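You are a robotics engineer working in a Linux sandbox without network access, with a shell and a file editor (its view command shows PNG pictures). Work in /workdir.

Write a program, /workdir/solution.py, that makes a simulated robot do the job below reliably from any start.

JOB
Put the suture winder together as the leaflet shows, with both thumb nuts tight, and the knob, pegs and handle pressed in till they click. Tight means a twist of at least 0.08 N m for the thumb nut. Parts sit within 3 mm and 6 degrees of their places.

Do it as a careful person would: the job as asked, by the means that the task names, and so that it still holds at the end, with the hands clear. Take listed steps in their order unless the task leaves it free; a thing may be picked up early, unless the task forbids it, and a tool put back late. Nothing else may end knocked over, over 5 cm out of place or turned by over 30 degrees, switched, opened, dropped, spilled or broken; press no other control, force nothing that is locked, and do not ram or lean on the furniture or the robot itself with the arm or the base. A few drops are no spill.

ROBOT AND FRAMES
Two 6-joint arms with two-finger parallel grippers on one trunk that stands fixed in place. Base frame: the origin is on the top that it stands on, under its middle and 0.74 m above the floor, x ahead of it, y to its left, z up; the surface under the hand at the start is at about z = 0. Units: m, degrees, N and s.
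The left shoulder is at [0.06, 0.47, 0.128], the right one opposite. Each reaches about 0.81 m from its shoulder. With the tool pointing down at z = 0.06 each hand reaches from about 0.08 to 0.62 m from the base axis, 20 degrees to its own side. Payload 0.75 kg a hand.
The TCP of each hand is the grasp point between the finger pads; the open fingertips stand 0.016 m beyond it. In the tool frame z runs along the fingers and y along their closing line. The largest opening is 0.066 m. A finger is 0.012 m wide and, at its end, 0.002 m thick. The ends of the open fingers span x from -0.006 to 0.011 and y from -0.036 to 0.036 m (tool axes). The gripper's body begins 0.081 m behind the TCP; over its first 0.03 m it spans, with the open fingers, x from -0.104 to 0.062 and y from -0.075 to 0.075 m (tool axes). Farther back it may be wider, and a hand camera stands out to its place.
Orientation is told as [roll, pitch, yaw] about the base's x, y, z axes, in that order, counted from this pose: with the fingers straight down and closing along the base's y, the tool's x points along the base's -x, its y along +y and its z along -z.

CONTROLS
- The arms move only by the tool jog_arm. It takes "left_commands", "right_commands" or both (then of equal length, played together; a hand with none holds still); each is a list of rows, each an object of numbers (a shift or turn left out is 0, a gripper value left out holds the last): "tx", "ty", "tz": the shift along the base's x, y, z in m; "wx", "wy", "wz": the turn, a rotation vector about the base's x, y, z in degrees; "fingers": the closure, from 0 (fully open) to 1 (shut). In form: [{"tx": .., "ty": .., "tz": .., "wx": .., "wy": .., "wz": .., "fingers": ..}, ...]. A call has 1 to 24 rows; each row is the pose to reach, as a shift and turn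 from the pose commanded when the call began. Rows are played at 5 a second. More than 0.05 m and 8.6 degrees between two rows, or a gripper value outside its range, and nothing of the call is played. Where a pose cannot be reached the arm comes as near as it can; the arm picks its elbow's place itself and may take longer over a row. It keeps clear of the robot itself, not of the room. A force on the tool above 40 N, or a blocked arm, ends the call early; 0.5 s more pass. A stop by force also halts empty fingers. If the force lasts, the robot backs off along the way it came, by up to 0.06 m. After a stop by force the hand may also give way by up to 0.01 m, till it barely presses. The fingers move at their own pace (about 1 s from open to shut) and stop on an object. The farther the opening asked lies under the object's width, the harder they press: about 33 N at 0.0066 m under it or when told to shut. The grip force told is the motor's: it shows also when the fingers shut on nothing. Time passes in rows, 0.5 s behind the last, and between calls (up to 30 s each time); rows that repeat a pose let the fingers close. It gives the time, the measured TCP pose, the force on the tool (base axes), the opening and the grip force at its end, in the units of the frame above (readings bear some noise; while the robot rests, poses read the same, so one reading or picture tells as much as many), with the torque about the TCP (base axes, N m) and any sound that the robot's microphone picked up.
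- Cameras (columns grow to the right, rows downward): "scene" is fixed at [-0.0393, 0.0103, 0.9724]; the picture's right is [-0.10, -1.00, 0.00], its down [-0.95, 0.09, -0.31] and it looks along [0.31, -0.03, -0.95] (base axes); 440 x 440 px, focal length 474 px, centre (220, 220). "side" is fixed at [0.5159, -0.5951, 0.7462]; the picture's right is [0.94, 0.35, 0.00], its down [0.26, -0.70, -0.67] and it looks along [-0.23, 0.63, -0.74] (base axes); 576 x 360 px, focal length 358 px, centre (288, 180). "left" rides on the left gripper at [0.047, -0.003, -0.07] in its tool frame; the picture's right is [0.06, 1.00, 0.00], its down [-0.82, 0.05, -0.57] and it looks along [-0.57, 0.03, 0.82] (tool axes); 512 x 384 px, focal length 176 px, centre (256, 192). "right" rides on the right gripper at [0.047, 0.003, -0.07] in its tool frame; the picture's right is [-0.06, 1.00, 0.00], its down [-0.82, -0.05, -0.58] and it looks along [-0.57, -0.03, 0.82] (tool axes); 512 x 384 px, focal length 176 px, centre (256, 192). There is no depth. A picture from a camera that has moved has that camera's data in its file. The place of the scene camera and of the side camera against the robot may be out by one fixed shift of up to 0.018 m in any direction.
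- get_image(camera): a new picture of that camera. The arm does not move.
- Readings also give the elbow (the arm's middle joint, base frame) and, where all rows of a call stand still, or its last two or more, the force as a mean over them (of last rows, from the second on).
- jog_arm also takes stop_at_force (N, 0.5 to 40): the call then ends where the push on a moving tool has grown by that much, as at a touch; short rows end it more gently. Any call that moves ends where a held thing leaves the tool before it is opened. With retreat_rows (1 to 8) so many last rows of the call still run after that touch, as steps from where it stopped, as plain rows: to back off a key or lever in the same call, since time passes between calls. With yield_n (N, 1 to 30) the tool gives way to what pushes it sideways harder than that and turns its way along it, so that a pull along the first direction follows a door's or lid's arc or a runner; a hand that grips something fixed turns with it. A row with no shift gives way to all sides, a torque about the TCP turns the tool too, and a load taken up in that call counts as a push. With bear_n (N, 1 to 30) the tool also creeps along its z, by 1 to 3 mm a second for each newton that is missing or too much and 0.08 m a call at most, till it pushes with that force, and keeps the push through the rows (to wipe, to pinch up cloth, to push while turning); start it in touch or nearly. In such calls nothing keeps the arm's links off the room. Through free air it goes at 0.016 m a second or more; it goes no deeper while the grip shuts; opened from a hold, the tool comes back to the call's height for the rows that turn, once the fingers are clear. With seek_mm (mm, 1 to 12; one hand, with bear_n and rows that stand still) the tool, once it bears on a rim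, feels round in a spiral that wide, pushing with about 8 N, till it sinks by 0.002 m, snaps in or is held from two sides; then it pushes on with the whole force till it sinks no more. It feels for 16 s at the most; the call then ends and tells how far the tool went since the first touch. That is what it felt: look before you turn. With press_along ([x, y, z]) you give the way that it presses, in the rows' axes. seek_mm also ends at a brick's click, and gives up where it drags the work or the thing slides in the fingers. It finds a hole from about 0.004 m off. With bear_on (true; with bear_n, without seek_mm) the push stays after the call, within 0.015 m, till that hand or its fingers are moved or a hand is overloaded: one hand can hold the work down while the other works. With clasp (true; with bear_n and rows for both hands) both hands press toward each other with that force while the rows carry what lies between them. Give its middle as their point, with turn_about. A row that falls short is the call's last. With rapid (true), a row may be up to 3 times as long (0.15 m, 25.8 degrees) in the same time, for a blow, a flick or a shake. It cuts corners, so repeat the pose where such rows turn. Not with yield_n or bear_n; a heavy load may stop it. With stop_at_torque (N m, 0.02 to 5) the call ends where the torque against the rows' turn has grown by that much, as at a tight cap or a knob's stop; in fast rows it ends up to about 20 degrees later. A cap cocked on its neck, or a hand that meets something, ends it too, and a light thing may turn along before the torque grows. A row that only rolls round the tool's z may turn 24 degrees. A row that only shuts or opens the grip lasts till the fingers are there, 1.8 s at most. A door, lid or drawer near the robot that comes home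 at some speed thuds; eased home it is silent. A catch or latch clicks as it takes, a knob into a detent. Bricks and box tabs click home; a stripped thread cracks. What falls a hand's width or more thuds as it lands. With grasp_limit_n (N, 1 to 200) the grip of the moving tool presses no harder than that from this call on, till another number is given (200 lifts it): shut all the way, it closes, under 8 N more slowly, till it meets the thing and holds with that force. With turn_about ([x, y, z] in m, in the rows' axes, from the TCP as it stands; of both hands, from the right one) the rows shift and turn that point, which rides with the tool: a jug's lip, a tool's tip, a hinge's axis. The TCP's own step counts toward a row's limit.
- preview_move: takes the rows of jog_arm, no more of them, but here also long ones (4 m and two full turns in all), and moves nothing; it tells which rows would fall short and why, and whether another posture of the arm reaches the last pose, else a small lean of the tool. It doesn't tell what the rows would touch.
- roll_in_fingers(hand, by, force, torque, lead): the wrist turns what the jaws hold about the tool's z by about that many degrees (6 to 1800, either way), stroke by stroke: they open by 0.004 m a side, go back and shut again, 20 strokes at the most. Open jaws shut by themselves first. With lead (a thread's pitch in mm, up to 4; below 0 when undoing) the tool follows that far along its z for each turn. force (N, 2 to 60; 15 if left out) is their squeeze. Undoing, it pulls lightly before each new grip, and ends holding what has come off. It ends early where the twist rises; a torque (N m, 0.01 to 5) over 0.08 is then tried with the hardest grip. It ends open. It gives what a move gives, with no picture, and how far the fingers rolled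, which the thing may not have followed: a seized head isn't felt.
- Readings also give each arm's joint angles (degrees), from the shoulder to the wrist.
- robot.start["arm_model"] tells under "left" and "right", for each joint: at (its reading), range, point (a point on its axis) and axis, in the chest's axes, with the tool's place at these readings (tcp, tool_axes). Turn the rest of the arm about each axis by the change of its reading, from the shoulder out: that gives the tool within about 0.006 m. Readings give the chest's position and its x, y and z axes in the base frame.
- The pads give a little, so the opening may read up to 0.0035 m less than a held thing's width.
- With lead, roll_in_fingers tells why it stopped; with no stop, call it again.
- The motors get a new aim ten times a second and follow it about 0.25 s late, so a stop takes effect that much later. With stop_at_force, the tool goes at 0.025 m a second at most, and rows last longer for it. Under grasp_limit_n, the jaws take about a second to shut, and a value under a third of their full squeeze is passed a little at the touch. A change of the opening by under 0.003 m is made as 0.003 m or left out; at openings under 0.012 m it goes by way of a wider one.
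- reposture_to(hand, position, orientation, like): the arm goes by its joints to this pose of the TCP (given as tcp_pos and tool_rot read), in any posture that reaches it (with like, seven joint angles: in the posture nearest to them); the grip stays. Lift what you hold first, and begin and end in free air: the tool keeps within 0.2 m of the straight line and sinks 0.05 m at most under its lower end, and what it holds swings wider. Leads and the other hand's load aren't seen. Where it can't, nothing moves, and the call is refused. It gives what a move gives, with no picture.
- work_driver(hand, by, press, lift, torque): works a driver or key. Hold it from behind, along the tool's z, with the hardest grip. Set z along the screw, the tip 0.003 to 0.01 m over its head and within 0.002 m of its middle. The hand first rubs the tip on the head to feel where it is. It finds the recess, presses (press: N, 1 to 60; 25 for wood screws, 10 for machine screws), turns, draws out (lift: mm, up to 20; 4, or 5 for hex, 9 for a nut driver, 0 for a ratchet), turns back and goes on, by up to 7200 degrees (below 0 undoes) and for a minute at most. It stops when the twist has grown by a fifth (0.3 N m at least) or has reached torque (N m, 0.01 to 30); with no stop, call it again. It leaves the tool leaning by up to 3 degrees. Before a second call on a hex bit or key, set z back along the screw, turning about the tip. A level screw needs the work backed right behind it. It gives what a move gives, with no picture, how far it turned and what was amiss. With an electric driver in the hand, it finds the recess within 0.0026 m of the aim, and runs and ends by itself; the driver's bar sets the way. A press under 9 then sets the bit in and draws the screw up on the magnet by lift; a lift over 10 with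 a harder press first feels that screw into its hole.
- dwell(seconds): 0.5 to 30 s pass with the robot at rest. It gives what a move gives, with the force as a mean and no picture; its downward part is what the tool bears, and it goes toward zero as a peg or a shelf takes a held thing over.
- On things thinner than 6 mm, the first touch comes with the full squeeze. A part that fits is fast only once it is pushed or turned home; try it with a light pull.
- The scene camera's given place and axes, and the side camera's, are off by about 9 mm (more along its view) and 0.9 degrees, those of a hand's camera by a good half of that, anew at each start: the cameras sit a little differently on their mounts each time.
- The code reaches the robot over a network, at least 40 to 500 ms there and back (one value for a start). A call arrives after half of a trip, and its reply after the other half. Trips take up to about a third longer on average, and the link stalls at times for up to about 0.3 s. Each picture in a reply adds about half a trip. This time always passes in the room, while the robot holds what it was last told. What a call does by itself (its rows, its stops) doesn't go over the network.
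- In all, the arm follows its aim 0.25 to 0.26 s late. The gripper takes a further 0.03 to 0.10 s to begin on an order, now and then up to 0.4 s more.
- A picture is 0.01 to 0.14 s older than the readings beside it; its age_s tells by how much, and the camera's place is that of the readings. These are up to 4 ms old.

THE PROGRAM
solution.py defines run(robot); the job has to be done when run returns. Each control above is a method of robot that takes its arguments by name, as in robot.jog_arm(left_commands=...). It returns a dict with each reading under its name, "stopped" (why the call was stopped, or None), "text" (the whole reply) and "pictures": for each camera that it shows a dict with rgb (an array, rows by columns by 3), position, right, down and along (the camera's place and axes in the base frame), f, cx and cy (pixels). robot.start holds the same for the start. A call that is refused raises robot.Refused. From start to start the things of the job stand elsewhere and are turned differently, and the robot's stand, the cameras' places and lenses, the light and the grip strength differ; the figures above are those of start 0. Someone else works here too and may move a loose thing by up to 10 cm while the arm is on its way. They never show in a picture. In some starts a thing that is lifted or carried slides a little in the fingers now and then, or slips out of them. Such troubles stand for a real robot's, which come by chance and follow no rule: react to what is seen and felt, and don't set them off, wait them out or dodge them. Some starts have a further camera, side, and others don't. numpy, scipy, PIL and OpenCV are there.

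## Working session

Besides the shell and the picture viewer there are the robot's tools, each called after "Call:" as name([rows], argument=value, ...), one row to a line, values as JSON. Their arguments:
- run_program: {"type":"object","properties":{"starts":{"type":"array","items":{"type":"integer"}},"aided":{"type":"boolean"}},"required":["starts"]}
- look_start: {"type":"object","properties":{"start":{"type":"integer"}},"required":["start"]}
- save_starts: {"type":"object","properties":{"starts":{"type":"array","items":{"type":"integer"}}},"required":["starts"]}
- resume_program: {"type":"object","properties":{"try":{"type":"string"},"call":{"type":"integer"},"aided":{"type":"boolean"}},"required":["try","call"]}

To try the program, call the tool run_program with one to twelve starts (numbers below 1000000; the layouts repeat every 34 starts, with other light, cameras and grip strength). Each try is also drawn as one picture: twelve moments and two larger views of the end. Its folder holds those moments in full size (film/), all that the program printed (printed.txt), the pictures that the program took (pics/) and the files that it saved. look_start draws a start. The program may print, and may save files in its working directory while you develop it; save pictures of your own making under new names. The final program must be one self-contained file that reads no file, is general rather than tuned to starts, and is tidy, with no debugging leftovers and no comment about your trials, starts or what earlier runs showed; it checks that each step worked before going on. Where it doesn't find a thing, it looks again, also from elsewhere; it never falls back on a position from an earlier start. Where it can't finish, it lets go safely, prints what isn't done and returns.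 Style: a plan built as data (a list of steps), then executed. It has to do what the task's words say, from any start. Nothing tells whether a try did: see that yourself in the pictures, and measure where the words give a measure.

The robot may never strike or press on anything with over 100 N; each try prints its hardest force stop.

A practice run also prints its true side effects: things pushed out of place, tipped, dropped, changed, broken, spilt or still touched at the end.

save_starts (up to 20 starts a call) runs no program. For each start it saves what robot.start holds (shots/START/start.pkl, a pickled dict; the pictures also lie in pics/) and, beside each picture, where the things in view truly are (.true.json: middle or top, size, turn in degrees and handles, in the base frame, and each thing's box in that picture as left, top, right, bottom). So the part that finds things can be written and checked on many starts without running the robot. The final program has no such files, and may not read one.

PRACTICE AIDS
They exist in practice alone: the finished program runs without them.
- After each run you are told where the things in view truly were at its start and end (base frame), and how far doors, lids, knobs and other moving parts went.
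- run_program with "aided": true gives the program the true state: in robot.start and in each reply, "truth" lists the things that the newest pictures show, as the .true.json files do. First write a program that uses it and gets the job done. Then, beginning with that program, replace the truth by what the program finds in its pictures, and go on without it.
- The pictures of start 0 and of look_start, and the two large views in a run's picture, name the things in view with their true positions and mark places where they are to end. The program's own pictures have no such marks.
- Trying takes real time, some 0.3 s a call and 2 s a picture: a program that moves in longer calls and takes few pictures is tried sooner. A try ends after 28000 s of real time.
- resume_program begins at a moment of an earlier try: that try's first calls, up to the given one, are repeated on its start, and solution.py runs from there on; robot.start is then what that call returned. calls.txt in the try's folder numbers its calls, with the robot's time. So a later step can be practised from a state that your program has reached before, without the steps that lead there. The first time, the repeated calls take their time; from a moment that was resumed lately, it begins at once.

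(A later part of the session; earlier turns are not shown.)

```bash
cd /workdir && sed -n 1080,1620p final.py
```

```text
        return np.array(aims)

    def follow(self, postures, pace=0.04, opening=None, learn=True):
        """Moves through true postures in free air."""
        start = self.posture()
        way = np.vstack([start, within_reach(self.hand, postures)])
        way = np.vstack([np.linspace(a, b, 2 + int(abs(b - a).max() / (3 * DEG)))[1:] for a, b in zip(way, way[1:])])
        aims = self.paced(self.aims_for(way), pace)
        if stopped := self.jog(np.vstack([aims, aims[-1]]), opening):
            raise Stopped(f"the {self.hand} arm {stopped}")
        last_step = way[-1] - (way[-2] if len(way) > 1 else start)
        if learn:
            miss = (way[-1] - self.posture()).clip(-0.6 * DEG, 0.6 * DEG) * (abs(last_step) > 0.08 * DEG)
            self.extra_lags[(last_step > 0).astype(int), range(6)] += miss * [0.2, 0.6, 0.25, 0.1, 0.15, 0.1]
            self.extra_lags = self.extra_lags.clip(-1.5 * DEG, 1.5 * DEG)

    def line(self, goal, step=0.01):
        """True postures along the straight way from the tool's pose to goal."""
        start = self.frame()
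        way = difference(goal, start)
        shares = np.linspace(0, 1, 2 + int(max(norm(way[:3]) / step, norm(way[3:]) / (3 * DEG))))[1:]
        postures = backward(self.hand, np.array([nudged(start, share * way) for share in shares]))
        if leeway(postures).min() < -8 * DEG or abs(np.diff(postures, axis=0, prepend=[self.posture()])).max() > 1:
            raise Trouble(f"the {self.hand} arm can't go straight there")
        return postures

    def slide(self, goal, pace=0.02, within=np.inf, **options):
        """Goes straight to a pose, and again if it ends further off than `within`, with ever more allowance."""
        for allowance in (1, 1, 1.5, 1.5, 2, 2):
            self.follow(self.line(goal), pace, **options)
            if norm(difference(goal, self.frame())[:3]) < allowance * within:
                return

    def roll(self, angle, step=20 * DEG, **options):
        """Turns the last joint alone; gives the reason if it is stopped."""
        shares = np.linspace(0, 1, 1 + int(np.ceil(abs(angle) / step + 1e-6)))[1:]
        aims = self.aim + np.outer(shares * angle, np.eye(6)[5])
        return self.jog(aims, rows=int(min(170 * DEG / step, 16)), **options)

    def set_fingers(self, opening, **options):
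        self.jog(np.tile(self.still(), (2, 1)), opening, **options)

    def give(self, force, point):
        """How far the aims must lead the joints for the hand to push with a force at a point."""
        return jacobian(self.hand, self.posture(), point)[:3].T @ force / STIFFNESS

    def leaning(self, tool, way):
        """The aim for a true pose at which each joint is about to give in to a move along `way`."""
        here, ahead = backward(self.hand, shifted(tool, np.outer((0, 0.002), way)))
        low, high = self.lags()
        share = ((ahead - here) / (0.16 * DEG) + 0.5).clip(0, 1)
        return here - self.errors.angles - self.play.angles + low + share * (high - low)

    def eased(self):
        """The aim with the push taken off."""
        return self.joints + (self.aim - self.joints).clip(*self.lags())

    def fell_short(self):
        """Whether the tool is much farther from its command than the joints' lags explain."""
        miss = difference(*forward(self.hand, np.array([self.aim, self.eased()])))
        return norm(miss[:3]) > 0.025 or norm(miss[3:]) > 6 * DEG


def jog_together(aims, opening=None, pushing=False, **options):
    """Plays rows for one arm or both, as many for each; gives the reason if it is stopped."""
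    first = next(iter(aims))
    commands = {arm.hand + "_commands": arm.rows(way, opening) for arm, way in aims.items()}
    reply = call(first.robot, "jog_arm", **commands, **options)
    stopped = reply["stopped"]
    if not stopped:
        for arm, way in aims.items():
            arm.read(reply, way[-1])
        stopped = "fell short" if not pushing and any(arm.fell_short() for arm in aims) else None
    if stopped:
        for arm in (first, first.partner):
            arm.settle(reply)
    for arm in aims:
        arm.check_hold(reply)
    return stopped


# ---------------------------------------------------------------- looking

THINGS = {"base": "base", "leaflet": "leaflet", "rest": "rest", "block": "block", "reel": "reel", "axle": "axle",
          "knob": "knob", "roller": "roller", "winding wheel": "winding wheel", "crank wheel": "crank wheel",
          "first nut": "nut", "second nut": "nut", "handle": "handle", "first peg": "peg", "second peg": "peg"}
PARKED = {hand: backward(hand, at_mm(300, 440 * side, 330, TOOL_DOWN)) for hand, side in SIDES.items()}
FIXTURES = Shape(lathe("mask", [(58, 0), (58, 25), (40, 70), (26, 90), (26, 900)])
                 + [solid for x, y, _ in SHOULDERS.values() for solid in
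                    lathe("mask", [(105, 0), (105, 40), (80, 80), (70, 190)], (x / MM, y / MM, 0))
                    + box("mask", (x / MM - 200, x / MM), (y / MM - 70, y / MM + 70), (0, 80))])
SWEEP = np.array([1, 1, 1, 0.5, 0.5, 0.3])
LANDMARKS = ("base", "rest", "block")
ON_TABLE = spread_of((3, 3, 0.15), (0.05, 0.05, 3))


@dataclass(eq=False)
class Shot:
    """A hand camera's picture with the arm's state when it was taken."""
    arm: Arm
    picture: Picture
    joints: np.ndarray
    opening: float
    robot_parts: list

    def fresh(self):
        return self.joints is self.arm.joints

    def posture(self):
        return self.joints + self.arm.errors.angles + self.fresh() * self.arm.play.angles

    def frame(self):
        return forward(self.arm.hand, self.posture()) @ self.arm.camera.local

    def motion(self, point):
        arm, out = self.arm, np.zeros((6, len(self.arm.belief.covariance)))
        out[:, arm.errors.slot] = jacobian(arm.hand, self.posture(), point)
        out[:, arm.play.slot] = self.fresh() * out[:, arm.errors.slot]
        out[:, arm.camera.slot] = arm.camera.own_motion(point, forward(arm.hand, self.posture()))
        return out

    def noise(self, thing):
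        """What a fit may be off by; a thing's distance is only as good as the model's size."""
        noise = spread_of(0.1, 0.05) if self.fresh() else spread_of(0.7, 0.12)
        ray = carry(inverse(self.frame()), thing.middle()) * 0.2 * MM / thing.shape.radius
        return noise + np.pad(np.outer(ray, ray), (0, 3))


def shortest_way(lengths, passable):
    """The stops on the shortest way from stop 0 to stop 1; a link is only checked when a way needs it."""
    passable = functools.cache(passable)
    for _ in range(1200):
        before, way = dijkstra(lengths, indices=0, return_predecessors=True)[1], [1]
        while way[-1] > 0:
            way.append(int(before[way[-1]]))
        if way[-1] < 0:
            break
        blocked = [link for link in zip(way, way[1:]) if not passable(*sorted(link))]
        if not blocked:
            return way[-2::-1]
        for link in blocked:
            lengths[link] = lengths[link[::-1]] = 0
    return []


class World:
    def __init__(self, robot):
        self.robot, self.belief = robot, Belief()
        self.arms = {hand: Arm(robot, hand, self.belief) for hand in SIDES}
        self.things = {name: Thing(self.belief, name, kind) for name, kind in THINGS.items()}
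        for arm, partner in itertools.permutations(self.arms.values()):
            arm.partner = partner

    def known(self):
        return [thing for thing in self.things.values() if thing.known]

    def bodies(self, shot, without=()):
        """Everything that is expected in a picture, in the camera's frame."""
        things = [(thing.shape, thing.frame()) for thing in self.known() if thing not in without]
        view = inverse(shot.frame())
        return ([(SHAPES["table"], view), (fingers_at(shot.opening), inverse(shot.arm.camera.local))]
                + [(shape, view @ frame) for shape, frame in shot.robot_parts + things])

    def robot_parts(self, arm):
        """What an arm's camera may see of the robot, apart from its own fingers."""
        other = arm.partner
        balls = [np.c_[arm_balls(other.hand, other.posture(), BODY_BALLS[::3] + [0, 0, 0, 0.008])],
                 np.c_[arm_balls(arm.hand, arm.posture(), np.zeros((0, 4)))][:-3]]
        return [(Balls(np.vstack(balls)), np.eye(4)), (FIXTURES, np.eye(4)), (fingers_at(other.opening), other.frame())]

    def shoot(self, arm):
        picture = Picture(self.robot.get_image(camera=arm.hand)["pictures"][arm.hand])
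        arm.moved_to(backward(arm.hand, picture.told @ inverse(arm.told_mount)))
        shot = Shot(arm, picture, arm.joints, arm.opening, self.robot_parts(arm))
        pixels = np.mgrid[8:picture.size[0]:12, 8:picture.size[1]:12].reshape(2, -1).T
        depth, paint = cast(self.bodies(shot), picture.rays(pixels))
        colours = picture.smooth[pixels[:, 1], pixels[:, 0]][(paint == PAINT["table"]) & (depth < 0.6)]
        colours = colours[(abs(hue(colours) - PAINT_MEAN[PAINT["table"]]) < [0.8, 0.17, 0.17]).all(1)]
        if len(colours) > 60:
            arm.gains = TABLE_COLOUR / np.median(colours[colours[:, 1] >= np.median(colours[:, 1])], axis=0)
        picture.balance(arm.gains)
        return shot

    def outline_fit(self, shot, thing, guess=None):
        """Fits a thing's outline to the picture, near where it is believed to be or near a guess."""
        view = inverse(shot.frame())
        start, doubt = view @ thing.frame(), self.belief.doubt(thing, shot) + shot.noise(thing)
        if guess is not None:
            start, doubt = view @ guess, spread_of((4, 4, 10), 3)
        found = fit(shot.picture, thing.shape, start, doubt, self.bodies(shot, [thing]))
        found.pull += found.information @ difference(start, view @ thing.frame())
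        return found

    def believe(self, shot, thing, found, least_share=0.5):
        if found.share >= least_share:
            self.belief.update(thing, shot, found, shot.noise(thing))
        return found.share >= least_share

    def measure(self, shot, thing):
        """Believes what a picture shows of a thing if its outline lies well on the edges."""
        return self.believe(shot, thing, self.outline_fit(shot, thing))

    def track(self, shot, thing, doubt, far_doubt=None):
        """Measures a thing that may have shifted by about `doubt` or, if that fits much better, by far more."""
        thing.loosen(doubt)
        found = self.outline_fit(shot, thing)
        if found.points > 12 and found.share < 0.8:
            covariance = self.belief.covariance.copy()
            thing.loosen(15 * doubt if far_doubt is None else far_doubt)
            far = self.outline_fit(shot, thing)
            if far.share > max(found.share + 0.15, 0.55 if far_doubt is None else 0.7):
                return self.believe(shot, thing, far)
            self.belief.covariance = covariance
        return self.believe(shot, thing, found)

    def turn_round(self, shot, thing):
        """Believes a lying part to be the other way round if its outline fits clearly better so; tells if it is."""
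        frame = thing.frame()
        pivot = pose(carry(frame, np.array(LOOKS[thing.kind].anchor) * MM))
        turned = pivot @ pose(rotation=rz(np.pi)) @ inverse(pivot) @ frame
        *shares, share = [self.outline_fit(shot, thing, guess).share for guess in (None, frame, turned)]
        if abs(frame[2, 2]) < 0.5 and share > max(max(shares) + 0.12, 0.7):
            thing.put(None, turned, ON_TABLE)
            thing.ends_known, thing.letdowns = True, []
            return True
        return False

    def measure_fingers(self, shot):
        arm = shot.arm
        found = fit(shot.picture, fingers_at(shot.opening), inverse(arm.camera.local),
                    self.belief.doubt(arm.fingers, arm.camera), [])
        if found.share < 0.8:
            return False
        self.belief.update(arm.fingers, arm.camera, found)
        return True

    # ------------------------------------------------------------ getting about

    def obstacles(self, arm, without=(), other_at=None):
        """What an arm must keep clear of; as long as the leaflet isn't found, that is all under its height."""
        points = [thing.points() for thing in self.known() if thing not in without and thing is not arm.held]
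        if not self.things["leaflet"].known:
            roof = np.mgrid[-0.5:0.8:0.02, -0.7:0.7:0.02, 0.275:0.28].reshape(3, -1).T
            points.append(roof[norm_of(roof - SHOULDERS[arm.hand]) > 0.33])
        other = arm.partner
        middles, radii = arm_balls(other.hand, other.posture() if other_at is None else other_at, other.balls())
        small = radii < 0.011
        return Obstacles(np.vstack(points + [middles[small]]), np.c_[middles, radii + 0.012][~small])

    def route(self, arm, goal, obstacles, opening, room):
        """Postures that take the arm to goal with room to spare: the shortest way over a map of possible stops."""
        start, balls = arm.posture(), arm.balls(opening)

        def gaps(postures):
            return obstacles.gaps(*arm_balls(arm.hand, postures, balls), far=0.03)

        ends, end_tools = gaps(np.array([start, goal])), forward(arm.hand, np.array([start, goal]))

        def spare(postures):
            """Near the ends of the way there need be no more room than at the ends."""
            apart = cdist(forward(arm.hand, postures)[:, :3, 3], end_tools[:, :3, 3])
            return gaps(postures) - np.minimum(room, (np.minimum(0.6 * ends, ends - 0.001) + 0.15 * apart).min(1))

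        def free(a, b):
            way = np.linspace(a, b, 2 + int(abs((b - a) * SWEEP).max() / (1.5 * DEG)))
            return all(spare(way[::stride]).min() >= 0 for stride in (6, 1))

        if free(start, goal):
            return [goal]
        chance, stops = np.random.default_rng(len(arm.trail)), arm.trail[-30:]
        for tool, posture in zip(end_tools, (start, goal)):
            ways = np.vstack([EZ, -tool[:3, 2], 0.6 * (rz(np.arange(6) * 60 * DEG) @ [1, 0, 1])])
            stops += list(backward(arm.hand, shifted(tool, np.vstack([0.05 * ways, 0.12 * ways[:2]]))))
            stops += list(posture + np.outer((8, 18, 32, 50), [0, -1, 0.15, 0, 0.3, 0]) * DEG)
        stops += [np.r_[waist, np.radians([-8, elbow, 0, wrist, roll])] for waist in np.linspace(start[0], goal[0], 5)
                  for elbow, wrist in ((78, 100), (55, 118)) for roll in (-90, 0, 90)]
        for count in (0, 60, 300):
            stops += list(start + chance.random((count, 1)) * (goal - start) + chance.normal(size=(count, 6)) * 0.35)
            places = np.array([stop for stop in stops if leeway(stop) > 0] + [start])
            places = np.vstack([start, goal, places[spare(places) >= 0]])
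            if way := shortest_way(cdist(places * SWEEP, places * SWEEP) + 0.05, lambda a, b: free(*places[[a, b]])):
                return places[way]
        return None

    def travel(self, arm, goal, opening=None):
        """Takes the arm to a posture by a free way."""
        for attempt in range(3):
            widest, obstacles = max(arm.opening, opening or 0), self.obstacles(arm)
            ways = (self.route(arm, goal, obstacles, widest, room) for room in (0.022, 0.012))
            way = next((way for way in ways if way is not None), None)
            if way is None:
                raise Trouble(f"there is no free way for the {arm.hand} arm")
            arm.trail += list(way)
            try:
                return arm.follow(way, (0.03 if arm.held else 0.045) / (1 + attempt), opening)
            except Stopped:
                if attempt == 2:
                    raise

    def park(self, arm):
        if abs(PARKED[arm.hand] - arm.posture()).max() > 5 * DEG:
            self.travel(arm, PARKED[arm.hand])

    def bring(self, arm, goal, opening=None):
        """Takes an arm to a posture with the other one out of its way."""
        self.park(arm.partner)
        self.travel(arm, goal, opening)

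    def viewpoint(self, arm, point, distance, facing=None, lean=0.0):
        """A free posture from which the hand's camera sees a point, looking along `facing` if it can."""
        turns = rz(np.radians(np.arange(0, 360, 20)))
        leans = np.radians([0, 15, 30, 45])
        rotations = (turns[:, None, None] @ ry(leans)[:, None] @ turns.swapaxes(1, 2)[:, None, None]
                     @ turns @ TOOL_DOWN)
        rotations, tilts = rotations.reshape(-1, 3, 3), np.tile(np.repeat(leans, len(turns)), len(turns))
        sight = arm.camera.local[:3, 3] + distance * unit([-0.2, 0, 1])
        postures = backward(arm.hand, pose(point - rotations @ sight, rotations))
        if facing is None:
            costs = 0.2 * abs(postures - arm.posture()).sum(1)
        else:
            costs = np.linalg.norm(rotations[:, :2, 0] + [np.cos(facing), np.sin(facing)], axis=1)
        costs = costs + 2 * abs(tilts - lean)
        usable = np.flatnonzero(leeway(postures) > 4 * DEG)
        obstacles = self.obstacles(arm, other_at=PARKED[arm.partner.hand])
        order = usable[np.argsort(costs[usable])]
        for first in range(0, min(len(order), 240), 12):
            batch = postures[order[first:first + 12]]
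            free = obstacles.gaps(*arm_balls(arm.hand, batch, arm.balls(FULL_OPENING)), far=0.03) > 0.02
            if free.any():
                return batch[free][0]
        return None


# ---------------------------------------------------------------- finding things

def spins(step, full=360):
    return pose(rotation=rz(np.radians(np.arange(0, full, step))))


@dataclass
class Look:
    """A thing's most telling patch: its paint, radius and middle (mm); and the tilts at which the thing can rest,
    the usual one first, each with the span of turns on the table that look different; and the turn after which
    it looks nearly the same."""
    paint: str
    size: float
    anchor: tuple
    tilts: dict
    twin: float = 360


LOOKS = {
    "base": Look("blue", 100, (0, 0, 14), {0: 360}, 180),
    "leaflet": Look("blue", 30, (80, -71, 44), {0: 360}),
    "rest": Look("wood", 85, (0, 0, 10), {0: 360}, 90),
    "block": Look("wood", 35, (0, 0, 14), {0: 180}),
    "reel": Look("black", 30, (0, 0, 10.5), {90: 180, 0: 1}),
    "axle": Look("black", 11, (0, 0, 61), {80.8: 360, 180: 1}),
    "knob": Look("red", 11, (0, 0, 9), {90: 360, 0: 1, 180: 1}, 180),
    "roller": Look("white", 12, (0, 0, 10), {0: 1, 90: 180}),
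    "winding wheel": Look("white", 41, (0, 0, 10), {0: 1}),
    "crank wheel": Look("red", 36, (0, 0, 10), {0: 1}),
    "nut": Look("brass", 11, (0, 0, 6), {0: 1, 90: 180}),
    "peg": Look("steel", 10, (0, 0, 31), {90: 180}),
    "handle": Look("black", 11, (0, 0, 28), {90: 360}, 180),
}


@functools.cache
def resting(kind, tilt=None):
    """The pose in which a thing rests at a tilt, with its patch over the origin."""
    tilt = next(iter(LOOKS[kind].tilts)) if tilt is None else tilt
    rotation = ry(tilt * DEG)
    lowest = (SHAPES[kind].skin(0.002)[0] @ rotation[2]).min() if tilt else 0
    return pose(-np.r_[(rotation @ LOOKS[kind].anchor)[:2] * MM, lowest], rotation)


NESTS = {
    "reel": ("rest", [at_mm(-10.5, 40, 54.5, ry(90 * DEG))]),
    "axle": ("rest", [at_mm(9, -50, 21.8, ry(-90 * DEG))]),
    "knob": ("rest", [at_mm(40.2, -48.8, 21.5, ry(90 * DEG))]),
    "peg": ("block", [at_mm(x, 0, 7) for x in BLOCK_HOLES]),
}
KEY_HOLES = {"winding wheel": np.array([(-PEG_CIRCLE, 0, 13), (PEG_CIRCLE, 0, 13)]) * MM,
             "crank wheel": np.array([(HANDLE_CIRCLE, 0, 13)]) * MM}


def likeness(hues, paint):
    """How likely hues are for a paint, with room for odd ones."""
    return (1 + misfit(hues, paint) / 6) ** -4.5 / PAINT_SPREAD.prod(1)[paint]


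def alike(thing, frame, other):
    """Whether two poses have a thing at about the same spot with its axis the same way."""
    return frame[:3, 2] @ other[:3, 2] > 0.85 and norm(carry(frame - other, thing.shape.middle)) < 0.012


class Scan:
    """A picture set against all that is expected in it, to find what isn't."""

    def __init__(self, shot, bodies):
        self.shot, self.picture, self.eye = shot, shot.picture, shot.frame()
        self.view, self.hues = inverse(self.eye), hue(shot.picture.smooth)
        pixels = np.mgrid[1:self.picture.size[1]:3, 1:self.picture.size[0]:3][::-1].transpose(1, 2, 0)
        self.rays = self.picture.rays(pixels)
        self.depth, self.paint = np.full(pixels.shape[:2], np.inf), np.full(pixels.shape[:2], PAINT["any"])
        self.expect(bodies)

    def expect(self, bodies):
        depth, paint = (found.reshape(self.depth.shape) for found in cast(bodies, self.rays.reshape(-1, 3)))
        self.paint, self.depth = np.where(depth < self.depth, paint, self.paint), np.minimum(depth, self.depth)

    def at(self, points, margin=0.004):
        """For points in the robot's axes: whether they can be seen, their hues, and the paint expected there."""
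        seen = points @ self.view[:3, :3].T + self.view[:3, 3]
        pixels = self.picture.project(seen)
        column, row = np.moveaxis((pixels + 0.5).clip(0, self.picture.size - 1).astype(int), -1, 0)
        behind, depth = self.paint[row // 3, column // 3], self.depth[row // 3, column // 3]
        visible = (seen[..., 2] > 0.02) & self.picture.inside(pixels, 1) & (seen[..., 2] < depth + margin)
        return visible & (behind != PAINT["mask"]), self.hues[row, column], behind

    def chances(self, points, paints, margin=0.004):
        """The chances that points show the paints, what is expected behind them, or something else; 0 if hidden."""
        visible, hues, behind = self.at(points, margin)
        chances = np.array([likeness(hues, paints), likeness(hues, behind) + 0.3 * likeness(hues, PAINT["table"]),
                            0.5 * likeness(hues, PAINT["any"])])
        return chances * (visible / chances.sum(0))

    def template(self, shape, frame):
        """Points on the face that a shape shows, their paints, and points just outside its outline."""
        local = self.view @ frame
        corners = self.picture.project(carry(local, shape.skin(shape.radius / 4)[0]))
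        low, high = (corner.clip(-60, self.picture.size + 60) for corner in (corners.min(0), corners.max(0)))
        step = max(np.sqrt((high - low).prod() / 300), 0.8)
        pixels = np.stack(np.meshgrid(*(np.arange(a - 2.5 * step, b + 3 * step, step) for a, b in zip(low, high))), -1)
        rays = self.picture.rays(pixels)
        depth, paint = (a.reshape(rays.shape[:2]) for a in cast([(shape, local)], rays.reshape(-1, 3)))
        depth = np.minimum(depth, 9.0)
        near, far = (cv2.erode(depth, np.ones((size, size))) for size in (3, 5))
        inside, halo = (depth < 9) & (paint != PAINT["mask"]), (far < 9) & (near == 9)
        return (carry(self.eye, rays[inside] * depth[inside, None]), paint[inside],
                carry(self.eye, rays[halo] * far[halo, None]))

    def agreement(self, template, moves, lonely):
        """How well a template, moved in each of some ways, agrees with the picture, and how much of it is seen.

        `lonely` is how much it counts that its surroundings look as expected.
        """
        points, paints, halo = template
        if len(points) < 6 or len(halo) < 6:
            return np.zeros((2, len(moves)))
        own, usual, odd = self.chances(carry(moves, points), paints).mean(-1)
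        more, _, clutter = self.chances(carry(moves, halo), np.bincount(paints).argmax()).mean(-1)
        return np.array([own - lonely * (more + clutter), own + usual + odd])


class Finder:
    """Searches some pictures for things."""

    CELL = 0.005

    def __init__(self, world, shots, things):
        self.world, self.sought = world, list(things)
        self.scans = [Scan(shot, world.bodies(shot, things)) for shot in shots]
        self.grid = np.mgrid[tuple(slice(*span, self.CELL) for span in Obstacles.WALLS.T)].transpose(1, 2, 0)
        self.heights = np.zeros(self.grid.shape[:2])
        self.usable = np.min([norm_of(self.grid - shoulder[:2]) for shoulder in SHOULDERS.values()], 0) < 0.75
        self.usable &= norm_of(self.grid) > 0.065
        for (x, y, _), (back, radius) in itertools.product(SHOULDERS.values(), ((0, 0.12), (0.13, 0.09))):
            self.usable &= norm_of(self.grid - (x - back, y)) > radius
        for thing in world.known():
            if thing not in things and not isinstance(thing.parent, Arm):
                self.pile(thing)

    def cells(self, points):
        return tuple(((points[..., :2] - self.grid[0, 0]) / self.CELL + 0.5).astype(int)
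                     .clip(0, np.array(self.heights.shape) - 1).T)

    def pile(self, thing):
        if thing.kind == "leaflet":
            local = carry(inverse(thing.frame()), np.dstack([self.grid, 0 * self.heights]))
            self.usable &= (abs(local[..., :2]) > thing.shape.high[:2] + 0.003).any(-1)
        else:
            points = thing.points()
            np.maximum.at(self.heights, self.cells(points), points[:, 2])
            self.usable[self.cells(points)] &= thing.shape.radius > 0.04

    def seeds(self, kind, count):
        """Spots where the pictures agree on a patch of the thing's paint and size."""
        look, votes = LOOKS[kind], np.zeros((2, *self.heights.shape))
        points = np.dstack([self.grid, self.heights + carry(resting(kind), np.array(look.anchor) * MM)[2]])
        for scan in self.scans:
            chances = scan.chances(points, PAINT[look.paint], 0.01)
            votes += np.array([chances[0], chances.sum(0)]) / norm_of(points - scan.eye[:3, 3]).clip(0.15)
        votes, size = self.usable * votes[0] / (votes[1] + 1), 0.5 * look.size * MM / self.CELL
        merit = cv2.GaussianBlur(votes, (0, 0), size) - cv2.GaussianBlur(votes, (0, 0), 2.2 * size)
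        for _ in range(count):
            best = np.unravel_index(merit.argmax(), merit.shape)
            if merit[best] < 0.015:
                return
            merit[norm_of(self.grid - self.grid[best]) < 2 * look.size * MM] = 0
            yield np.r_[self.grid[best], self.heights[best]]

    def views(self, shape, frame, count):
        """The scans that show the most of a shape."""
        points = carry(frame, shape.skin(shape.radius / 2)[0])
        merits = [scan.at(points)[0].mean() ** 2 / (norm(points.mean(0) - scan.eye[:3, 3]) + 0.1)
                  for scan in self.scans]
        return [self.scans[k] for k in np.argsort(merits)[::-1][:count] if merits[k] > 0.1]

    def climb(self, kind, frame, scans, reach, swing, lonely=1.0):
        """Shifts and turns a pose on the table to where it agrees best with the scans; gives its score too."""
        templates = [scan.template(SHAPES[kind], frame) for scan in scans]
        middle = pose(carry(frame, np.array(LOOKS[kind].anchor) * MM))
        steps = np.array(list(itertools.product((0, -1, 1), (0, -1, 1), (0, -1, 1) if swing else (0,))))
        move, lonely = np.zeros(3), lonely * np.interp(SHAPES[kind].radius, (0.06, 0.12, 0.25), (1.5, 0.8, 0.2))
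        for scale in (0.6, 0.4, 0.25, 0.12):
            tries = move + scale * steps * [reach, reach, swing]
            moves = middle @ pose(tries * [1, 1, 0], rz(tries[:, 2])) @ inverse(middle)
            total, seen = sum(scan.agreement(template, moves, lonely) for scan, template in zip(scans, templates))
            scores = total / (0.7 * seen + 0.3 * len(scans))
            move, score, best = tries[scores.argmax()], scores.max(), moves[scores.argmax()]
        return score, best @ frame

    def tried(self, kind, frames, lonely=1.0):
        """Scores of poses as they are, give or take a little."""
        return [self.climb(kind, frame, scans, 0.005, 0, lonely) for frame in frames
                if (scans := self.views(SHAPES[kind], frame, 4))]

    def anywhere(self, kind, count, views):
        """Up to `count` scored poses in which a thing may lie about, sifted by so many views."""
        look, shape, rough, found = LOOKS[kind], SHAPES[kind], [], []
        scale = np.repeat([min(shape.radius, 0.08), 0.8], 3)
        for spot in self.seeds(kind, 2 * views):
            for order, (tilt, span) in enumerate(look.tilts.items()):
                for frame in pose(spot) @ spins(30, span) @ resting(kind, tilt):
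                    scans, swing = self.views(shape, frame, 4), (span > 1) * 15 * DEG
                    if scans:
                        score, frame = self.climb(kind, frame, scans[:views], 0.7 * look.size * MM, swing)
                        rough.append((score - 0.1 * bool(order), 0.1 * bool(order), frame, scans, swing))
        for _, handicap, frame, scans, swing in sorted(rough, key=lambda entry: -entry[0]):
```

```bash
cd /workdir && sed -n 1620,2160p final.py
```

```text
        for _, handicap, frame, scans, swing in sorted(rough, key=lambda entry: -entry[0]):
            if len(found) < count and all(norm(difference(frame, other) / scale) > 0.7 for _, other in found):
                for share in (1, 0.4):
                    score, frame = self.climb(kind, frame, scans, 0.4 * share * look.size * MM, share * swing)
                found.append((score - handicap, frame))
        return [(score, frame) for score, frame in found
                if shape.radius > 0.04 or self.usable[self.cells(carry(frame, shape.middle))]]

    def merit(self, thing, score, frame):
        """Adds to a pose's score how well its edges fit, and how well the parts that nest in the thing do."""
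        scans, doubt = self.views(thing.shape, frame, 3), spread_of(2 + thing.shape.radius / MM / 20, 3)
        fits = [fit(scan.picture, thing.shape, scan.view @ frame, doubt, self.world.bodies(scan.shot, self.sought))
                for scan in scans]
        guests = {other.kind for other in self.sought if NESTS.get(other.kind, ("",))[0] == thing.name}
        nested = [score for kind in guests for score, _ in self.tried(kind, frame @ np.array(NESTS[kind][1]), 0)]
        extent = 1 if thing.kind in GRIPS else min(sum(found.points for found in fits) * MM / thing.shape.radius, 1)
        return score + extent * np.mean([found.plain_share for found in fits] or 0) + 0.3 * sum(nested)

    def keyed(self, thing, frame, scans):
        """The wheel turned so that its holes lie on the dark spots."""
        frames, darkness = frame @ spins(3), 0
        for scan in scans:
            visible, hues, _ = scan.at(carry(frames, KEY_HOLES[thing.kind]))
            if visible.any():
                contrast = (np.median(hues[visible, 0]) - hues[..., 0]) * visible
                darkness = darkness + contrast.sum(1) / norm(frame[:3, 3] - scan.eye[:3, 3])
        return frames[np.argmax(sum(np.roll(darkness, k) for k in range(-2, 3)))]

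    def choose(self, thing, places, trusted):
        """The best pose for a thing, at one of some likely places or else anywhere; None if none will do.

        Where it matches a trusted pose, that tells which end of it is which. A spot where the hand has more than
        once come away empty counts for less.
        """
        look, enough = LOOKS[thing.kind], 0.65 if thing.kind == "peg" else 0.8 if thing.kind in GRIPS else 1.1
        taken = [other.middle() for other in self.world.known()
                 if other.kind == thing.kind and other not in self.sought]

        def rated(scored, bonus=0.0):
            return [(self.merit(thing, score, frame) + bonus - 0.6 * max(thing.letdowns_at(frame) - 1, 0), frame)
                    for score, frame in scored if score > -0.3
                    and all(norm((carry(frame, thing.shape.middle) - spot)[:2]) > 0.016 for spot in taken)]

        found = rated(self.tried(thing.kind, places), 0.3)
        for plenty, count, views in ((0.75 if thing.kind == "peg" else 1.75, 4, 2), (enough + 0.1, 12, 4)):
            if max([merit for merit, _ in found], default=0) < plenty:
                found += rated(self.anywhere(thing.kind, count, views), -0.35 * (thing.kind == "peg"))
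        merit, frame = max(found, key=lambda entry: entry[0], default=(0, None))
        if merit < enough:
            return None
        if look.twin < 360 and carry(frame, thing.shape.middle)[2] < thing.shape.radius + 0.002:
            pivot = pose(carry(frame, np.array(look.anchor) * MM))
            found = rated(self.tried(thing.kind, pivot @ spins(look.twin) @ inverse(pivot) @ frame))
            frame = max(found, key=lambda entry: entry[0] + 0.6 * any(alike(thing, entry[1], at) for at in trusted),
                        default=(0, frame))[1]
        return frame

    def find(self, thing, places=()):
        """Looks for a thing, first where it was, at the given places and in its nests; believes it if it is there."""
        host, nests = NESTS.get(thing.kind, ("base", []))
        host = self.world.things[host]
        nests = [host.frame() @ nest for nest in nests if host.known]
        places = list(places) + nests
        frame = self.choose(thing, [thing.frame()] * thing.known + places, [thing.frame()] * thing.ends_known + places)
        if frame is None:
            return False
        if thing.kind == "nut" and frame[:3, 2] @ thing.frame()[:3, 2] < -0.5:
            frame = thing.end_for_end(frame)
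        self.sought.remove(thing)
        scans = self.views(thing.shape, frame, 4)
        slack = 2 + thing.shape.radius / MM / 20
        nest = next((nest for nest in nests if norm(carry(nest - frame, thing.shape.middle)) < 0.01), None)
        if nest is not None and thing.kind == "peg":
            frame, slack = nest, 0.7
        thing.put(None if nest is None else host, frame, spread_of((slack, slack, 0.3), (0.1, 0.1, 4)))
        self.refine(thing, scans)
        if thing.kind in KEY_HOLES:
            thing.put(None, self.keyed(thing, thing.frame(), scans), spread_of((1, 1, 0.3), (0.1, 0.1, 4)))
            self.refine(thing, scans[:2])
        self.pile(thing)
        for scan in self.scans:
            scan.expect([(thing.shape, scan.view @ thing.frame())])
        return True

    def refine(self, thing, scans):
        for scan in scans:
            self.world.measure(scan.shot, thing)

    def calibrate(self):
        """Learns the arms' errors and the cameras' mounts from how the base looks in each picture."""
        world, base = self.world, self.world.things["base"]
        scans, guesses = self.views(base.shape, base.frame(), len(self.scans)), []
        for scan in scans:
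            frame = base.frame()
            for reach, swing in ((0.06, 10 * DEG), (0.02, 4 * DEG)):
                _, frame = self.climb("base", frame, [scan], reach, swing)
            guesses.append(scan.view @ frame)
        for _ in range(2):
            for arm in world.arms.values():
                arm.forget()
            base.put(None, base.frame(), spread_of((30, 30, 0.1), (0.05, 0.05, 5)))
            for scan in self.scans:
                world.measure_fingers(scan.shot)
            seen = set()
            for k, shot in enumerate(scan.shot for scan in scans):
                found = world.outline_fit(shot, base, shot.frame() @ guesses[k])
                good = world.believe(shot, base, found, 0.6)
                guesses[k] = found.frame if good else inverse(shot.frame()) @ base.frame()
                seen |= {shot.arm} if good else set()
        return seen


# ---------------------------------------------------------------- looking about

# Points on the left half of the table (x, y) and the way the camera faces there; the right arm mirrors them.
SWEEPS = (((0.52, 0.27, 0), (0.3, 0.27, 0), (0.08, 0.25, 0), (0.15, 0.02, -90), (0.42, 0.02, -90)),
          ((0.45, 0.42, 60), (0.3, 0.1, 180), (0.0, 0.2, -150), (-0.17, 0.3, -130), (-0.15, 0.1, -120)))
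BASE_VIEWS = ((-90, 0), (0, 30), (170, 15), (60, 30))
SURVEY_RANGE, BASE_RANGE, CLOSE_RANGE = 0.42, 0.25, 0.16


class Eyes:
    def __init__(self, world):
        self.world, self.things, self.arms = world, world.things, list(world.arms.values())

    def view(self, arm, point, distance, facing=None, lean=15):
        """A list with the picture of a point from some distance; empty if the arm can't get there."""
        facing = None if facing is None else facing * SIDES[arm.hand] * DEG
        posture = self.world.viewpoint(arm, point, distance, facing, lean * DEG)
        if posture is None:
            return []
        try:
            self.world.bring(arm, posture, None if arm.held else FULL_OPENING)
        except Trouble as trouble:
            print(f"Skipping a view: {trouble}.")
            return []
        return [self.world.shoot(arm)]

    def sweep(self, spots):
        return [shot for arm in self.arms for x, y, facing in spots
                for shot in self.view(arm, np.array([x, y * SIDES[arm.hand], 0]), SURVEY_RANGE, facing, 0)]

    def close_view(self, point, distance=CLOSE_RANGE, **options):
        for arm in sorted(self.arms, key=lambda arm: norm(point - SHOULDERS[arm.hand])):
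            if shots := self.view(arm, point, distance, **options):
                return shots
        return []

    def search(self, shots, names):
        """Looks for things in some pictures; gives the names of those that aren't there."""
        finder = Finder(self.world, shots, [self.things[name] for name in names])
        return [name for name in names if not finder.find(self.things[name])]

    def look_round(self):
        """Finds the base, calibrates both arms on it, and finds everything else."""
        world, base = self.world, self.things["base"]
        for arm in self.arms:
            tool = arm.frame()
            outward = (tool[:3, 3] - SHOULDERS[arm.hand]) * [1, 1, 0]
            high = SHOULDERS[arm.hand] + min(norm(outward), 0.38) * unit(outward) + 0.21 * EZ
            arm.take_aim(backward(arm.hand, pose(high, tool[:3, :3])))
        shots, sweeps = self.sweep(SWEEPS[0]), list(SWEEPS[1:])
        for shot in shots:
            world.measure_fingers(shot)

        def insist(names):
            while (names := self.search(shots, names)) and sweeps:
                shots.extend(self.sweep(sweeps.pop()))
            return names

        if insist(["base"]):
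            raise Trouble("the base is nowhere to be seen")
        for _ in range(2):
            Finder(world, shots, [base]).calibrate()
            if not insist(["leaflet"]):
                break
        shots += [shot for arm in self.arms for facing, lean in BASE_VIEWS
                  for shot in self.view(arm, base.middle(), BASE_RANGE, facing, lean)]
        if len(Finder(world, shots, [base]).calibrate()) < len(self.arms):
            raise Trouble("the hand cameras can't make out the base")
        for name in insist([name for name in THINGS if name != "base"]):
            print(f"The {name} hasn't been seen yet.")
        self.find_pegs()

    def find_pegs(self):
        """The pegs are thin and mirror what is round them, so their block gets a closer look."""
        block = self.things["block"]
        shots = [shot for facing in (-90, 0) * block.known
                 for shot in self.close_view(block.middle() + 0.03 * EZ, 0.19, facing=facing)]
        for shot in shots:
            self.world.track(shot, block, 0.2 * ON_TABLE)
        pegs = [thing for thing in self.things.values() if thing.kind == "peg"]
        for peg in pegs:
            peg.known = peg.parent is block
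        self.search(shots, [peg.name for peg in pegs])

    def glance(self, arm):
        """Takes a picture and checks the calibration on the landmarks in it; gives those that are in place too."""
        shot = self.world.shoot(arm)
        landmarks = [self.things[name] for name in LANDMARKS if self.things[name].known]
        return shot, [thing for thing in landmarks if self.world.track(shot, thing, 0 * ON_TABLE, ON_TABLE)]

    def moved(self, shot):
        """Names of the large things that fill a good part of a picture and don't lie on its edges."""
        names = []
        for thing in (self.things[name] for name in (*LANDMARKS, "leaflet") if self.things[name].known):
            found = self.world.outline_fit(shot, thing)
            if found.points > 80 and found.share < 0.3:
                names.append(thing.name)
        return names

    def find_holes(self, wheel):
        """Looks from two sides how a wheel on its stud is turned."""
        shots = [shot for facing in (-90, 30) for shot in self.close_view(wheel.middle(), facing=facing, lean=0)]
        if any("base" in self.moved(shot) for shot in shots):
            self.locate(self.things["base"])
        elif shots:
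            finder = Finder(self.world, shots, [wheel])
            frame = nearest_turn(wheel.kind, finder.keyed(wheel, wheel.frame(), finder.scans), wheel.frame())
            wheel.put(wheel.parent, frame, spread_of(0.3, (0.2, 0.2, 4)))
            finder.refine(wheel, finder.scans)

    def find_pins(self, wheel):
        """Looks from three sides how a wheel on its stud is turned, by the edges of the pins that stand in it."""
        pins = [thing for thing in self.things.values() if thing.parent is wheel]
        turns, contrasts = pose(rotation=rz(np.radians(np.arange(-20, 20.1, 0.5)))), []
        wheel.put(wheel.parent, wheel.frame(), spread_of((0.6, 0.6, 0.3), (0.2, 0.2, 0)))
        for facing in (-90, 30, 150):
            for shot in self.close_view(wheel.middle(), facing=facing, lean=0):
                self.world.measure(shot, wheel.parent)
                if self.world.measure(shot, wheel):
                    contrasts += [[edge_contrast(shot.picture, pin.shape, frame @ pin.local, 9.5 * MM)
                                   for frame in inverse(shot.frame()) @ wheel.frame() @ turns] for pin in pins]
        if not contrasts:
            raise Trouble(f"the {wheel.name} can't be made out")
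        wheel.put(wheel.parent, wheel.frame() @ turns[np.sum(contrasts, 0).argmax()], spread_of(0.3, (0.2, 0.2, 1)))

    def look_at(self, thing):
        """A close picture of where a thing is believed to be, from another side each time."""
        facing, thing.looks = 110 * thing.looks if thing.looks else None, thing.looks + 1
        shots = self.close_view(thing.middle().clip(None, [1, 1, 0.07]), max(CLOSE_RANGE, 1.5 * thing.shape.radius),
                                facing=facing)
        for shot in shots:
            if names := self.moved(shot):
                self.search(shots, names)
        return shots

    def locate(self, thing, places=()):
        """Makes sure where a thing is: looks closely where it was, then round that spot, then all over."""
        def round_spot(distance, lean):
            spot = thing.middle() * [1, 1, 0]
            return [shot for facing in (-90, 90) * thing.known
                    for shot in self.close_view(spot, distance, facing=facing, lean=lean)]

        wider = [functools.partial(round_spot, 0.25, 15), functools.partial(round_spot, 0.36, 0)]
        wider += [functools.partial(self.sweep, spots) for spots in SWEEPS]
        hosts, shots = [self.things[NESTS[thing.kind][0]]] if thing.kind in NESTS else [], []
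        for _ in range(4):
            if thing.known:
                aimed, close = thing.middle(), self.look_at(thing)
                shots += close
                if close and Finder(self.world, close, [thing]).find(thing, places):
                    if norm(thing.middle() - aimed) < 0.05:
                        return
                    continue
            while wider:
                shots += wider.pop(0)()
                self.search(shots, [host.name for host in hosts])
                if Finder(self.world, shots, [thing]).find(thing, places):
                    break
            else:
                break
        thing.letdowns.clear()
        raise Trouble(f"the {thing.name} is nowhere to be seen")


# ---------------------------------------------------------------- choosing how to hold a part

@dataclass(eq=False)
class Grip:
    """A part's pose in the tool's axes, and its width between the fingers."""
    hold: np.ndarray
    width: float


def grips(height, width, slants, depth=None, step=360):
    """Grips over a part's diameter, with its axis slanted against the fingers.

    The middles of the fingertips stand at `height` on the axis, or beside it so that they reach `depth` past it.
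    """
    found = []
    for slant in sorted({sign * slant * DEG for slant in slants for sign in (-1, 1)}):
        beside = 0 if depth is None else np.sign(slant) * (depth - 5 * abs(np.cos(slant)))
        hold = pose(FINGERTIP, ry(slant) @ TOOL_DOWN) @ at_mm(-beside, 0, -height)
        found += [Grip(hold @ spin, width * MM) for spin in spins(step)]
    return found


def end_grips(length, depth):
    """Grips from end to end of a part, with the fingertips `depth` past its axis."""
    return [Grip(at_mm(3, 0, 16 - depth, rx(side * 90 * DEG)) @ at_mm(0, 0, -length / 2), length * MM)
            for side in (-1, 1)]


# Grips for fitting a part, and further ones that only do for moving it to where it can be taken anew.
GRIPS = {
    "reel": end_grips(21, -27),
    "axle": grips(61.5, 24, (40, 50, 60, 70), depth=3) + grips(63.5, 24, (80, 90), depth=3),
    "knob": grips(8.5, 24, (40, 50, 60, 70, 85), depth=4.5),
    "roller": grips(4, 24, (0, 15)) + grips(5.5, 24, (30, 45)),
    "winding wheel": grips(18, 26, (0, 15, 30), step=20),
    "crank wheel": grips(18, 26, (0, 15, 30), step=20),
    "nut": grips(4.5, 22, (0, 15, 30, 45)),
    "peg": grips(22, 7, (0, 15), depth=5) + grips(26, 7, (30, 45), depth=5) + grips(36, 7, (45, 55), depth=2.5),
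    "handle": grips(26, 16, (45, 52, 60, 85), depth=5.5) + grips(33, 16, (45, 52, 60), depth=5.5),
}
SPARE_GRIPS = {
    "reel": end_grips(21, -34),
    "axle": grips(61, 24, (0, 20, 105, 120, 135), depth=2.5) + grips(40, 7.8, (60, 75, 90, 105, 120), depth=2.5),
    "knob": grips(8.5, 24, (0, 20, 100, 120, 140, 160, 180), depth=3) + end_grips(18, 1),
    "roller": grips(10, 24, range(0, 181, 20), depth=5) + end_grips(20, -5),
    "winding wheel": grips(21, 26, (20, 45), depth=2, step=20),
    "crank wheel": grips(21, 26, (20, 45), depth=2, step=20),
    "nut": grips(6, 22, range(0, 181, 20), depth=4) + end_grips(12, -4),
    "peg": [grip for height in (12, 31, 50) for grip in grips(height, 7, range(50, 131, 20), depth=2.3)],
    "handle": grips(28, 16, range(45, 136, 15), depth=3) + end_grips(44, 3.5),
}
NUT_MIDDLE = np.array([0, 0, 11]) * MM
SCREWING = {tilt: Grip(pose(NUT_MIDDLE, ry(tilt * DEG) @ TOOL_DOWN) @ at_mm(0, 0, -7.5), 22 * MM)
            for tilt in range(-16, 17, 4)}
TURNS = {kind: spins({"winding wheel": 180, "crank wheel": 360}.get(kind, 10)) for kind in GRIPS}


def strain(postures, tools):
    """How awkward postures are: the tool far from upright, or joints near their limits."""
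    near = np.exp(-np.minimum(postures - LOWEST, HIGHEST - postures).clip(0) / (10 * DEG)) @ [1, 1, 2, 1, 1, 0.5]
    return np.arccos(-tools[..., 2, 2].clip(-1, 1)) ** 2 + near + 0.1 * abs(postures[..., 3])


@dataclass(eq=False)
class Stance:
    """An arm's way to hold a part at a site; `away` leads from there to where the hand hovers."""
    arm: Arm
    grip: Grip
    tool: np.ndarray
    away: np.ndarray
    opening: float
    cost: float

    def hover(self):
        return backward(self.arm.hand, shifted(self.tool, self.away))


NO_STANCE = Stance(None, None, None, None, 0.0, np.inf)


class Site:
    """Where a part is to be taken or left, with the obstacles for each arm that may do it.

    The open fingers need `slack` on each side. `away` leads to where the hand hovers: a shift, or a distance back
    along the fingers.
    """

    def __init__(self, kind, frame, obstacles, slack, away):
        self.kind, self.frame, self.obstacles, self.slack, self.away = kind, frame, obstacles, slack, away
        self.choices, self.best = functools.cache(self.choices), functools.cache(self.best)

    def raised(self, height):
        return Site(self.kind, shifted(self.frame, height * EZ), self.obstacles, self.slack, self.away)

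    def choices(self, arm, grip):
        """Tool poses, ways out, postures and costs for each turn round the part's axis, whatever is in the way."""
        tools = self.frame @ TURNS[self.kind] @ inverse(grip.hold)
        aways = -self.away * tools[:, :3, 2] if np.isscalar(self.away) else np.tile(self.away, (len(tools), 1))
        postures = backward(arm.hand, shifted(tools[:, None], aways[:, None] * np.c_[[0, 0.3, 0.65, 1]]))
        usable = (leeway(postures).min(1) > 2 * DEG) & (abs(np.diff(postures, axis=1)).max((1, 2)) < 0.6)
        return tools, aways, postures, np.where(usable, strain(postures, tools[:, None]).mean(1), np.inf)

    def bound(self, arm, grip):
        return self.choices(arm, grip)[3].min()

    def best(self, arm, grip):
        tools, aways, postures, costs = self.choices(arm, grip)
        opening = min(grip.width + 2 * self.slack, FULL_OPENING)
        balls, obstacles, best = hand_balls(opening), self.obstacles[arm], NO_STANCE
        for k in np.argsort(costs):
            if costs[k] + 0.1 >= best.cost:
                break
            middles, radii = arm_balls(arm.hand, postures[k], balls)
            fingers = radii < 0.011
            far = obstacles.gaps(middles[:, ~fingers], radii[~fingers]).min()
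            if far < 3 * MM:
                continue
            shut = carry(tools[k], hand_balls(grip.width)[fingers[:len(balls)], :3])
            near = obstacles.gaps(np.stack([shut, *middles[:2, fingers]]), radii[fingers]).min()
            cost = costs[k] + 1.5 * np.exp(-near / (2 * MM)) + 3 * np.exp(-far / (5 * MM))
            if near > 0.3 * MM and cost < best.cost:
                best = Stance(arm, grip, tools[k], aways[k], opening, cost)
        return best

    def stances(self, grips):
        """The best stance for each arm and grip that has one, the cheapest first."""
        found = (self.best(arm, grip) for arm in self.obstacles for grip in grips)
        return sorted((stance for stance in found if stance is not NO_STANCE), key=lambda stance: stance.cost)

    def match(self, stances, worst=np.inf):
        """The easiest carry between here and one of some stances elsewhere: its cost and its two stances."""
        best = (np.inf, None, None)
        for there in stances:
            choice = (there.arm, there.grip)
            if there.cost < worst and there.arm in self.obstacles and there.cost + self.bound(*choice) < worst:
                if there.cost + self.best(*choice).cost < worst:
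                    worst = there.cost + self.best(*choice).cost
                    best = (worst, self.best(*choice), there)
        return best


# ---------------------------------------------------------------- taking and leaving parts

HOVER, ROOMY, TIGHT_SPOT = 0.012, (7 * MM, 0.045), (4 * MM, 0.024)
ROOMS = ((0, ROOMY), (1.5, TIGHT_SPOT))
AT_REST = spread_of((1, 1, 0.3), (0.3, 0.3, 1.5))
IN_FINGERS = spread_of((0.7, 0.1, 0.7), (0.3, 1, 0.5))
PUSHED = spread_of((1.2, 0.1, 1.2), (0.3, 6, 0.5))
TOUCHED = spread_of((0.5, 0.1, 0.5), (0.3, 3, 0.5))


def nearest_turn(kind, frame, wanted):
    """Of the poses in which the part looks as at frame, the one that is turned least against `wanted`."""
    relative = frame[:3, :3].T @ wanted[:3, :3]
    angle = np.arctan2(relative[1, 0] - relative[0, 1], relative[0, 0] + relative[1, 1])
    step = 2 * np.pi / len(TURNS[kind]) if len(TURNS[kind]) < 3 else 1e-6
    return frame @ pose(rotation=rz(step * np.round(angle / step)))


class Hands:
    def __init__(self, world):
        self.world, self.things, self.arms, self.eyes = world, world.things, list(world.arms.values()), Eyes(world)

    def site(self, thing, frame, slack, away):
        obstacles = {arm: self.world.obstacles(arm, [thing], PARKED[arm.partner.hand]) for arm in self.arms}
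        return Site(thing.kind, frame, obstacles, slack, away)

    def glance(self, arm):
        """Takes a picture and checks how the part lies in the fingers; gives the landmarks seen in place too."""
        shot, landmarks = self.eyes.glance(arm)
        if arm.held:
            self.world.track(shot, arm.held, IN_FINGERS)
        return shot, landmarks

    def reach(self, thing, stance, fitted=False):
        """Brings the open fingers from where they hover to round a part, looking twice on the way.

        They may catch on the rest's rails, so after each failed grip there they stay a little higher.
        """
        arm, grip = stance.arm, stance.grip
        higher = np.clip(thing.letdowns_at(thing.frame()) - 1, 0, 2) * MM * (thing.parent is self.things["rest"])
        for share in (0.35, 0):
            shot, landmarks = self.glance(arm)
            found = self.world.track(shot, thing, AT_REST)
            if not arm.partner.held and LOOKS[thing.kind].twin < 360 and self.world.turn_round(shot, thing):
                raise Trouble(f"the {thing.name} lies the other way round")
            confirmed = thing.parent in landmarks if thing.kind == "peg" else thing.letdowns_at(thing.frame()) > 1
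            if not (found or confirmed or (fitted and landmarks)):
                raise Trouble(f"the {thing.name} isn't where it was seen")
            goal = nearest_turn(thing.kind, thing.frame(), stance.tool @ grip.hold) @ inverse(grip.hold)
            arm.slide(shifted(goal, share * stance.away + higher * EZ), 0.01, 0.002 if share == 0 else np.inf)

    def close(self, thing, stance):
        arm = stance.arm
        arm.set_fingers(0)
        if not -4 * MM < arm.opening - stance.grip.width < 1.5 * MM:
            raise Trouble(f"the fingers didn't shut squarely on the {thing.name}")

    def hold(self, thing, stance):
        """Shuts the fingers on a part, which goes with the hand from then on."""
        arm, grip = stance.arm, stance.grip
        self.close(thing, stance)
        local = inverse(arm.frame()) @ nearest_turn(thing.kind, thing.frame(), arm.frame() @ grip.hold)
        hold = shifted(grip.hold, (local[:3, 3] - grip.hold[:3, 3]) * [1, 0, 1])
        thing.put(arm, arm.frame() @ hold, spread_of((1, 0.3, 1), (1.2, 1.2, 1.2)))
        arm.held, arm.held_width = thing, grip.width

    def take(self, thing, stance, fitted=False):
        self.world.bring(stance.arm, stance.hover(), stance.opening)
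        self.reach(thing, stance, fitted)
        self.hold(thing, stance)

    def pick_up(self, thing, stance):
        nest = thing.parent
        self.take(thing, stance)
        stance.arm.slide(shifted(stance.arm.frame(), 0.035 * EZ), 0.008)
        if nest:
            nest.loosen(0.2 * ON_TABLE)
        self.glance(stance.arm)

    def stance_at(self, site, thing):
        """How the arm that holds a part can bring it to a site, as it now lies in the fingers."""
        arm = thing.parent
        if arm not in site.obstacles:
            return NO_STANCE
        return site.best(arm, Grip(thing.local, arm.held_width))

    def tool_for(self, thing, frame):
        return nearest_turn(thing.kind, frame, thing.frame()) @ inverse(thing.local)

    def back_off(self, arm):
        """Opens the fingers a little and draws them back."""
        if arm.held:
            arm.release()
        arm.set_fingers(min(arm.opening + 9 * MM, FULL_OPENING))
        tool = arm.frame()
        ways = [shifted(tool, length * way) for length in (0.04, 0.025) for way in (-tool[:3, 2], EZ)]
        arm.slide(next((goal for goal in ways if leeway(backward(arm.hand, goal)) > 0), ways[-1]), 0.01)

    def perches(self, thing, tilt=None):
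        """Sites on free parts of the table where a part can be left and taken anew; an upturned nut on its side."""
        points = np.vstack([other.points()[::7, :2] for other in self.world.known() if other is not thing])
        feet = np.array(list(SHOULDERS.values()))[:, :2]
        rim = ConvexHull(np.vstack([points, feet])).equations
        spots = np.mgrid[-0.2:0.6:0.015, -0.4:0.4:0.015].reshape(2, -1).T
        room = np.min([cKDTree(points).query(spots)[0], norm_of(spots) - 0.06, cdist(spots, feet).min(1) - 0.12,
                       -(spots @ rim[:, :2].T + rim[:, 2]).max(1) + 0.03], 0) - thing.shape.radius
        merit = np.where(room > 0.012, room.clip(0, 0.07) - 0.2 * cdist(spots, feet).max(1), -np.inf)
        lies = resting(thing.kind, 90 if tilt is None and thing.kind == "nut" and thing.frame()[2, 2] < -0.5 else tilt)
        lies = shifted(lies, -carry(lies, thing.shape.middle) * [1, 1, 0])
        obstacles = self.site(thing, lies, *ROOMY).obstacles
        for _ in range(10):
            if np.isinf(merit.max()):
                return
            spot = spots[merit.argmax()]
            merit[norm_of(spots - spot) < 0.08] = -np.inf
            for spin in spins(30 if lies[2, 2] < 0.99 else 60 if thing.kind in KEY_HOLES else 360):
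                yield Site(thing.kind, pose((*spot, 0)) @ spin @ lies, obstacles, 6 * MM, 0.04 * EZ)

    def put_down(self, thing, target=None, tilt=None):
        """Leaves the held part on the table, if need be so that it can be taken to a target from there.

        Where the hand can't set it down at the tilt asked for, another in which it rests will do, or the one in
        which it hangs from upright fingers.
        """
```

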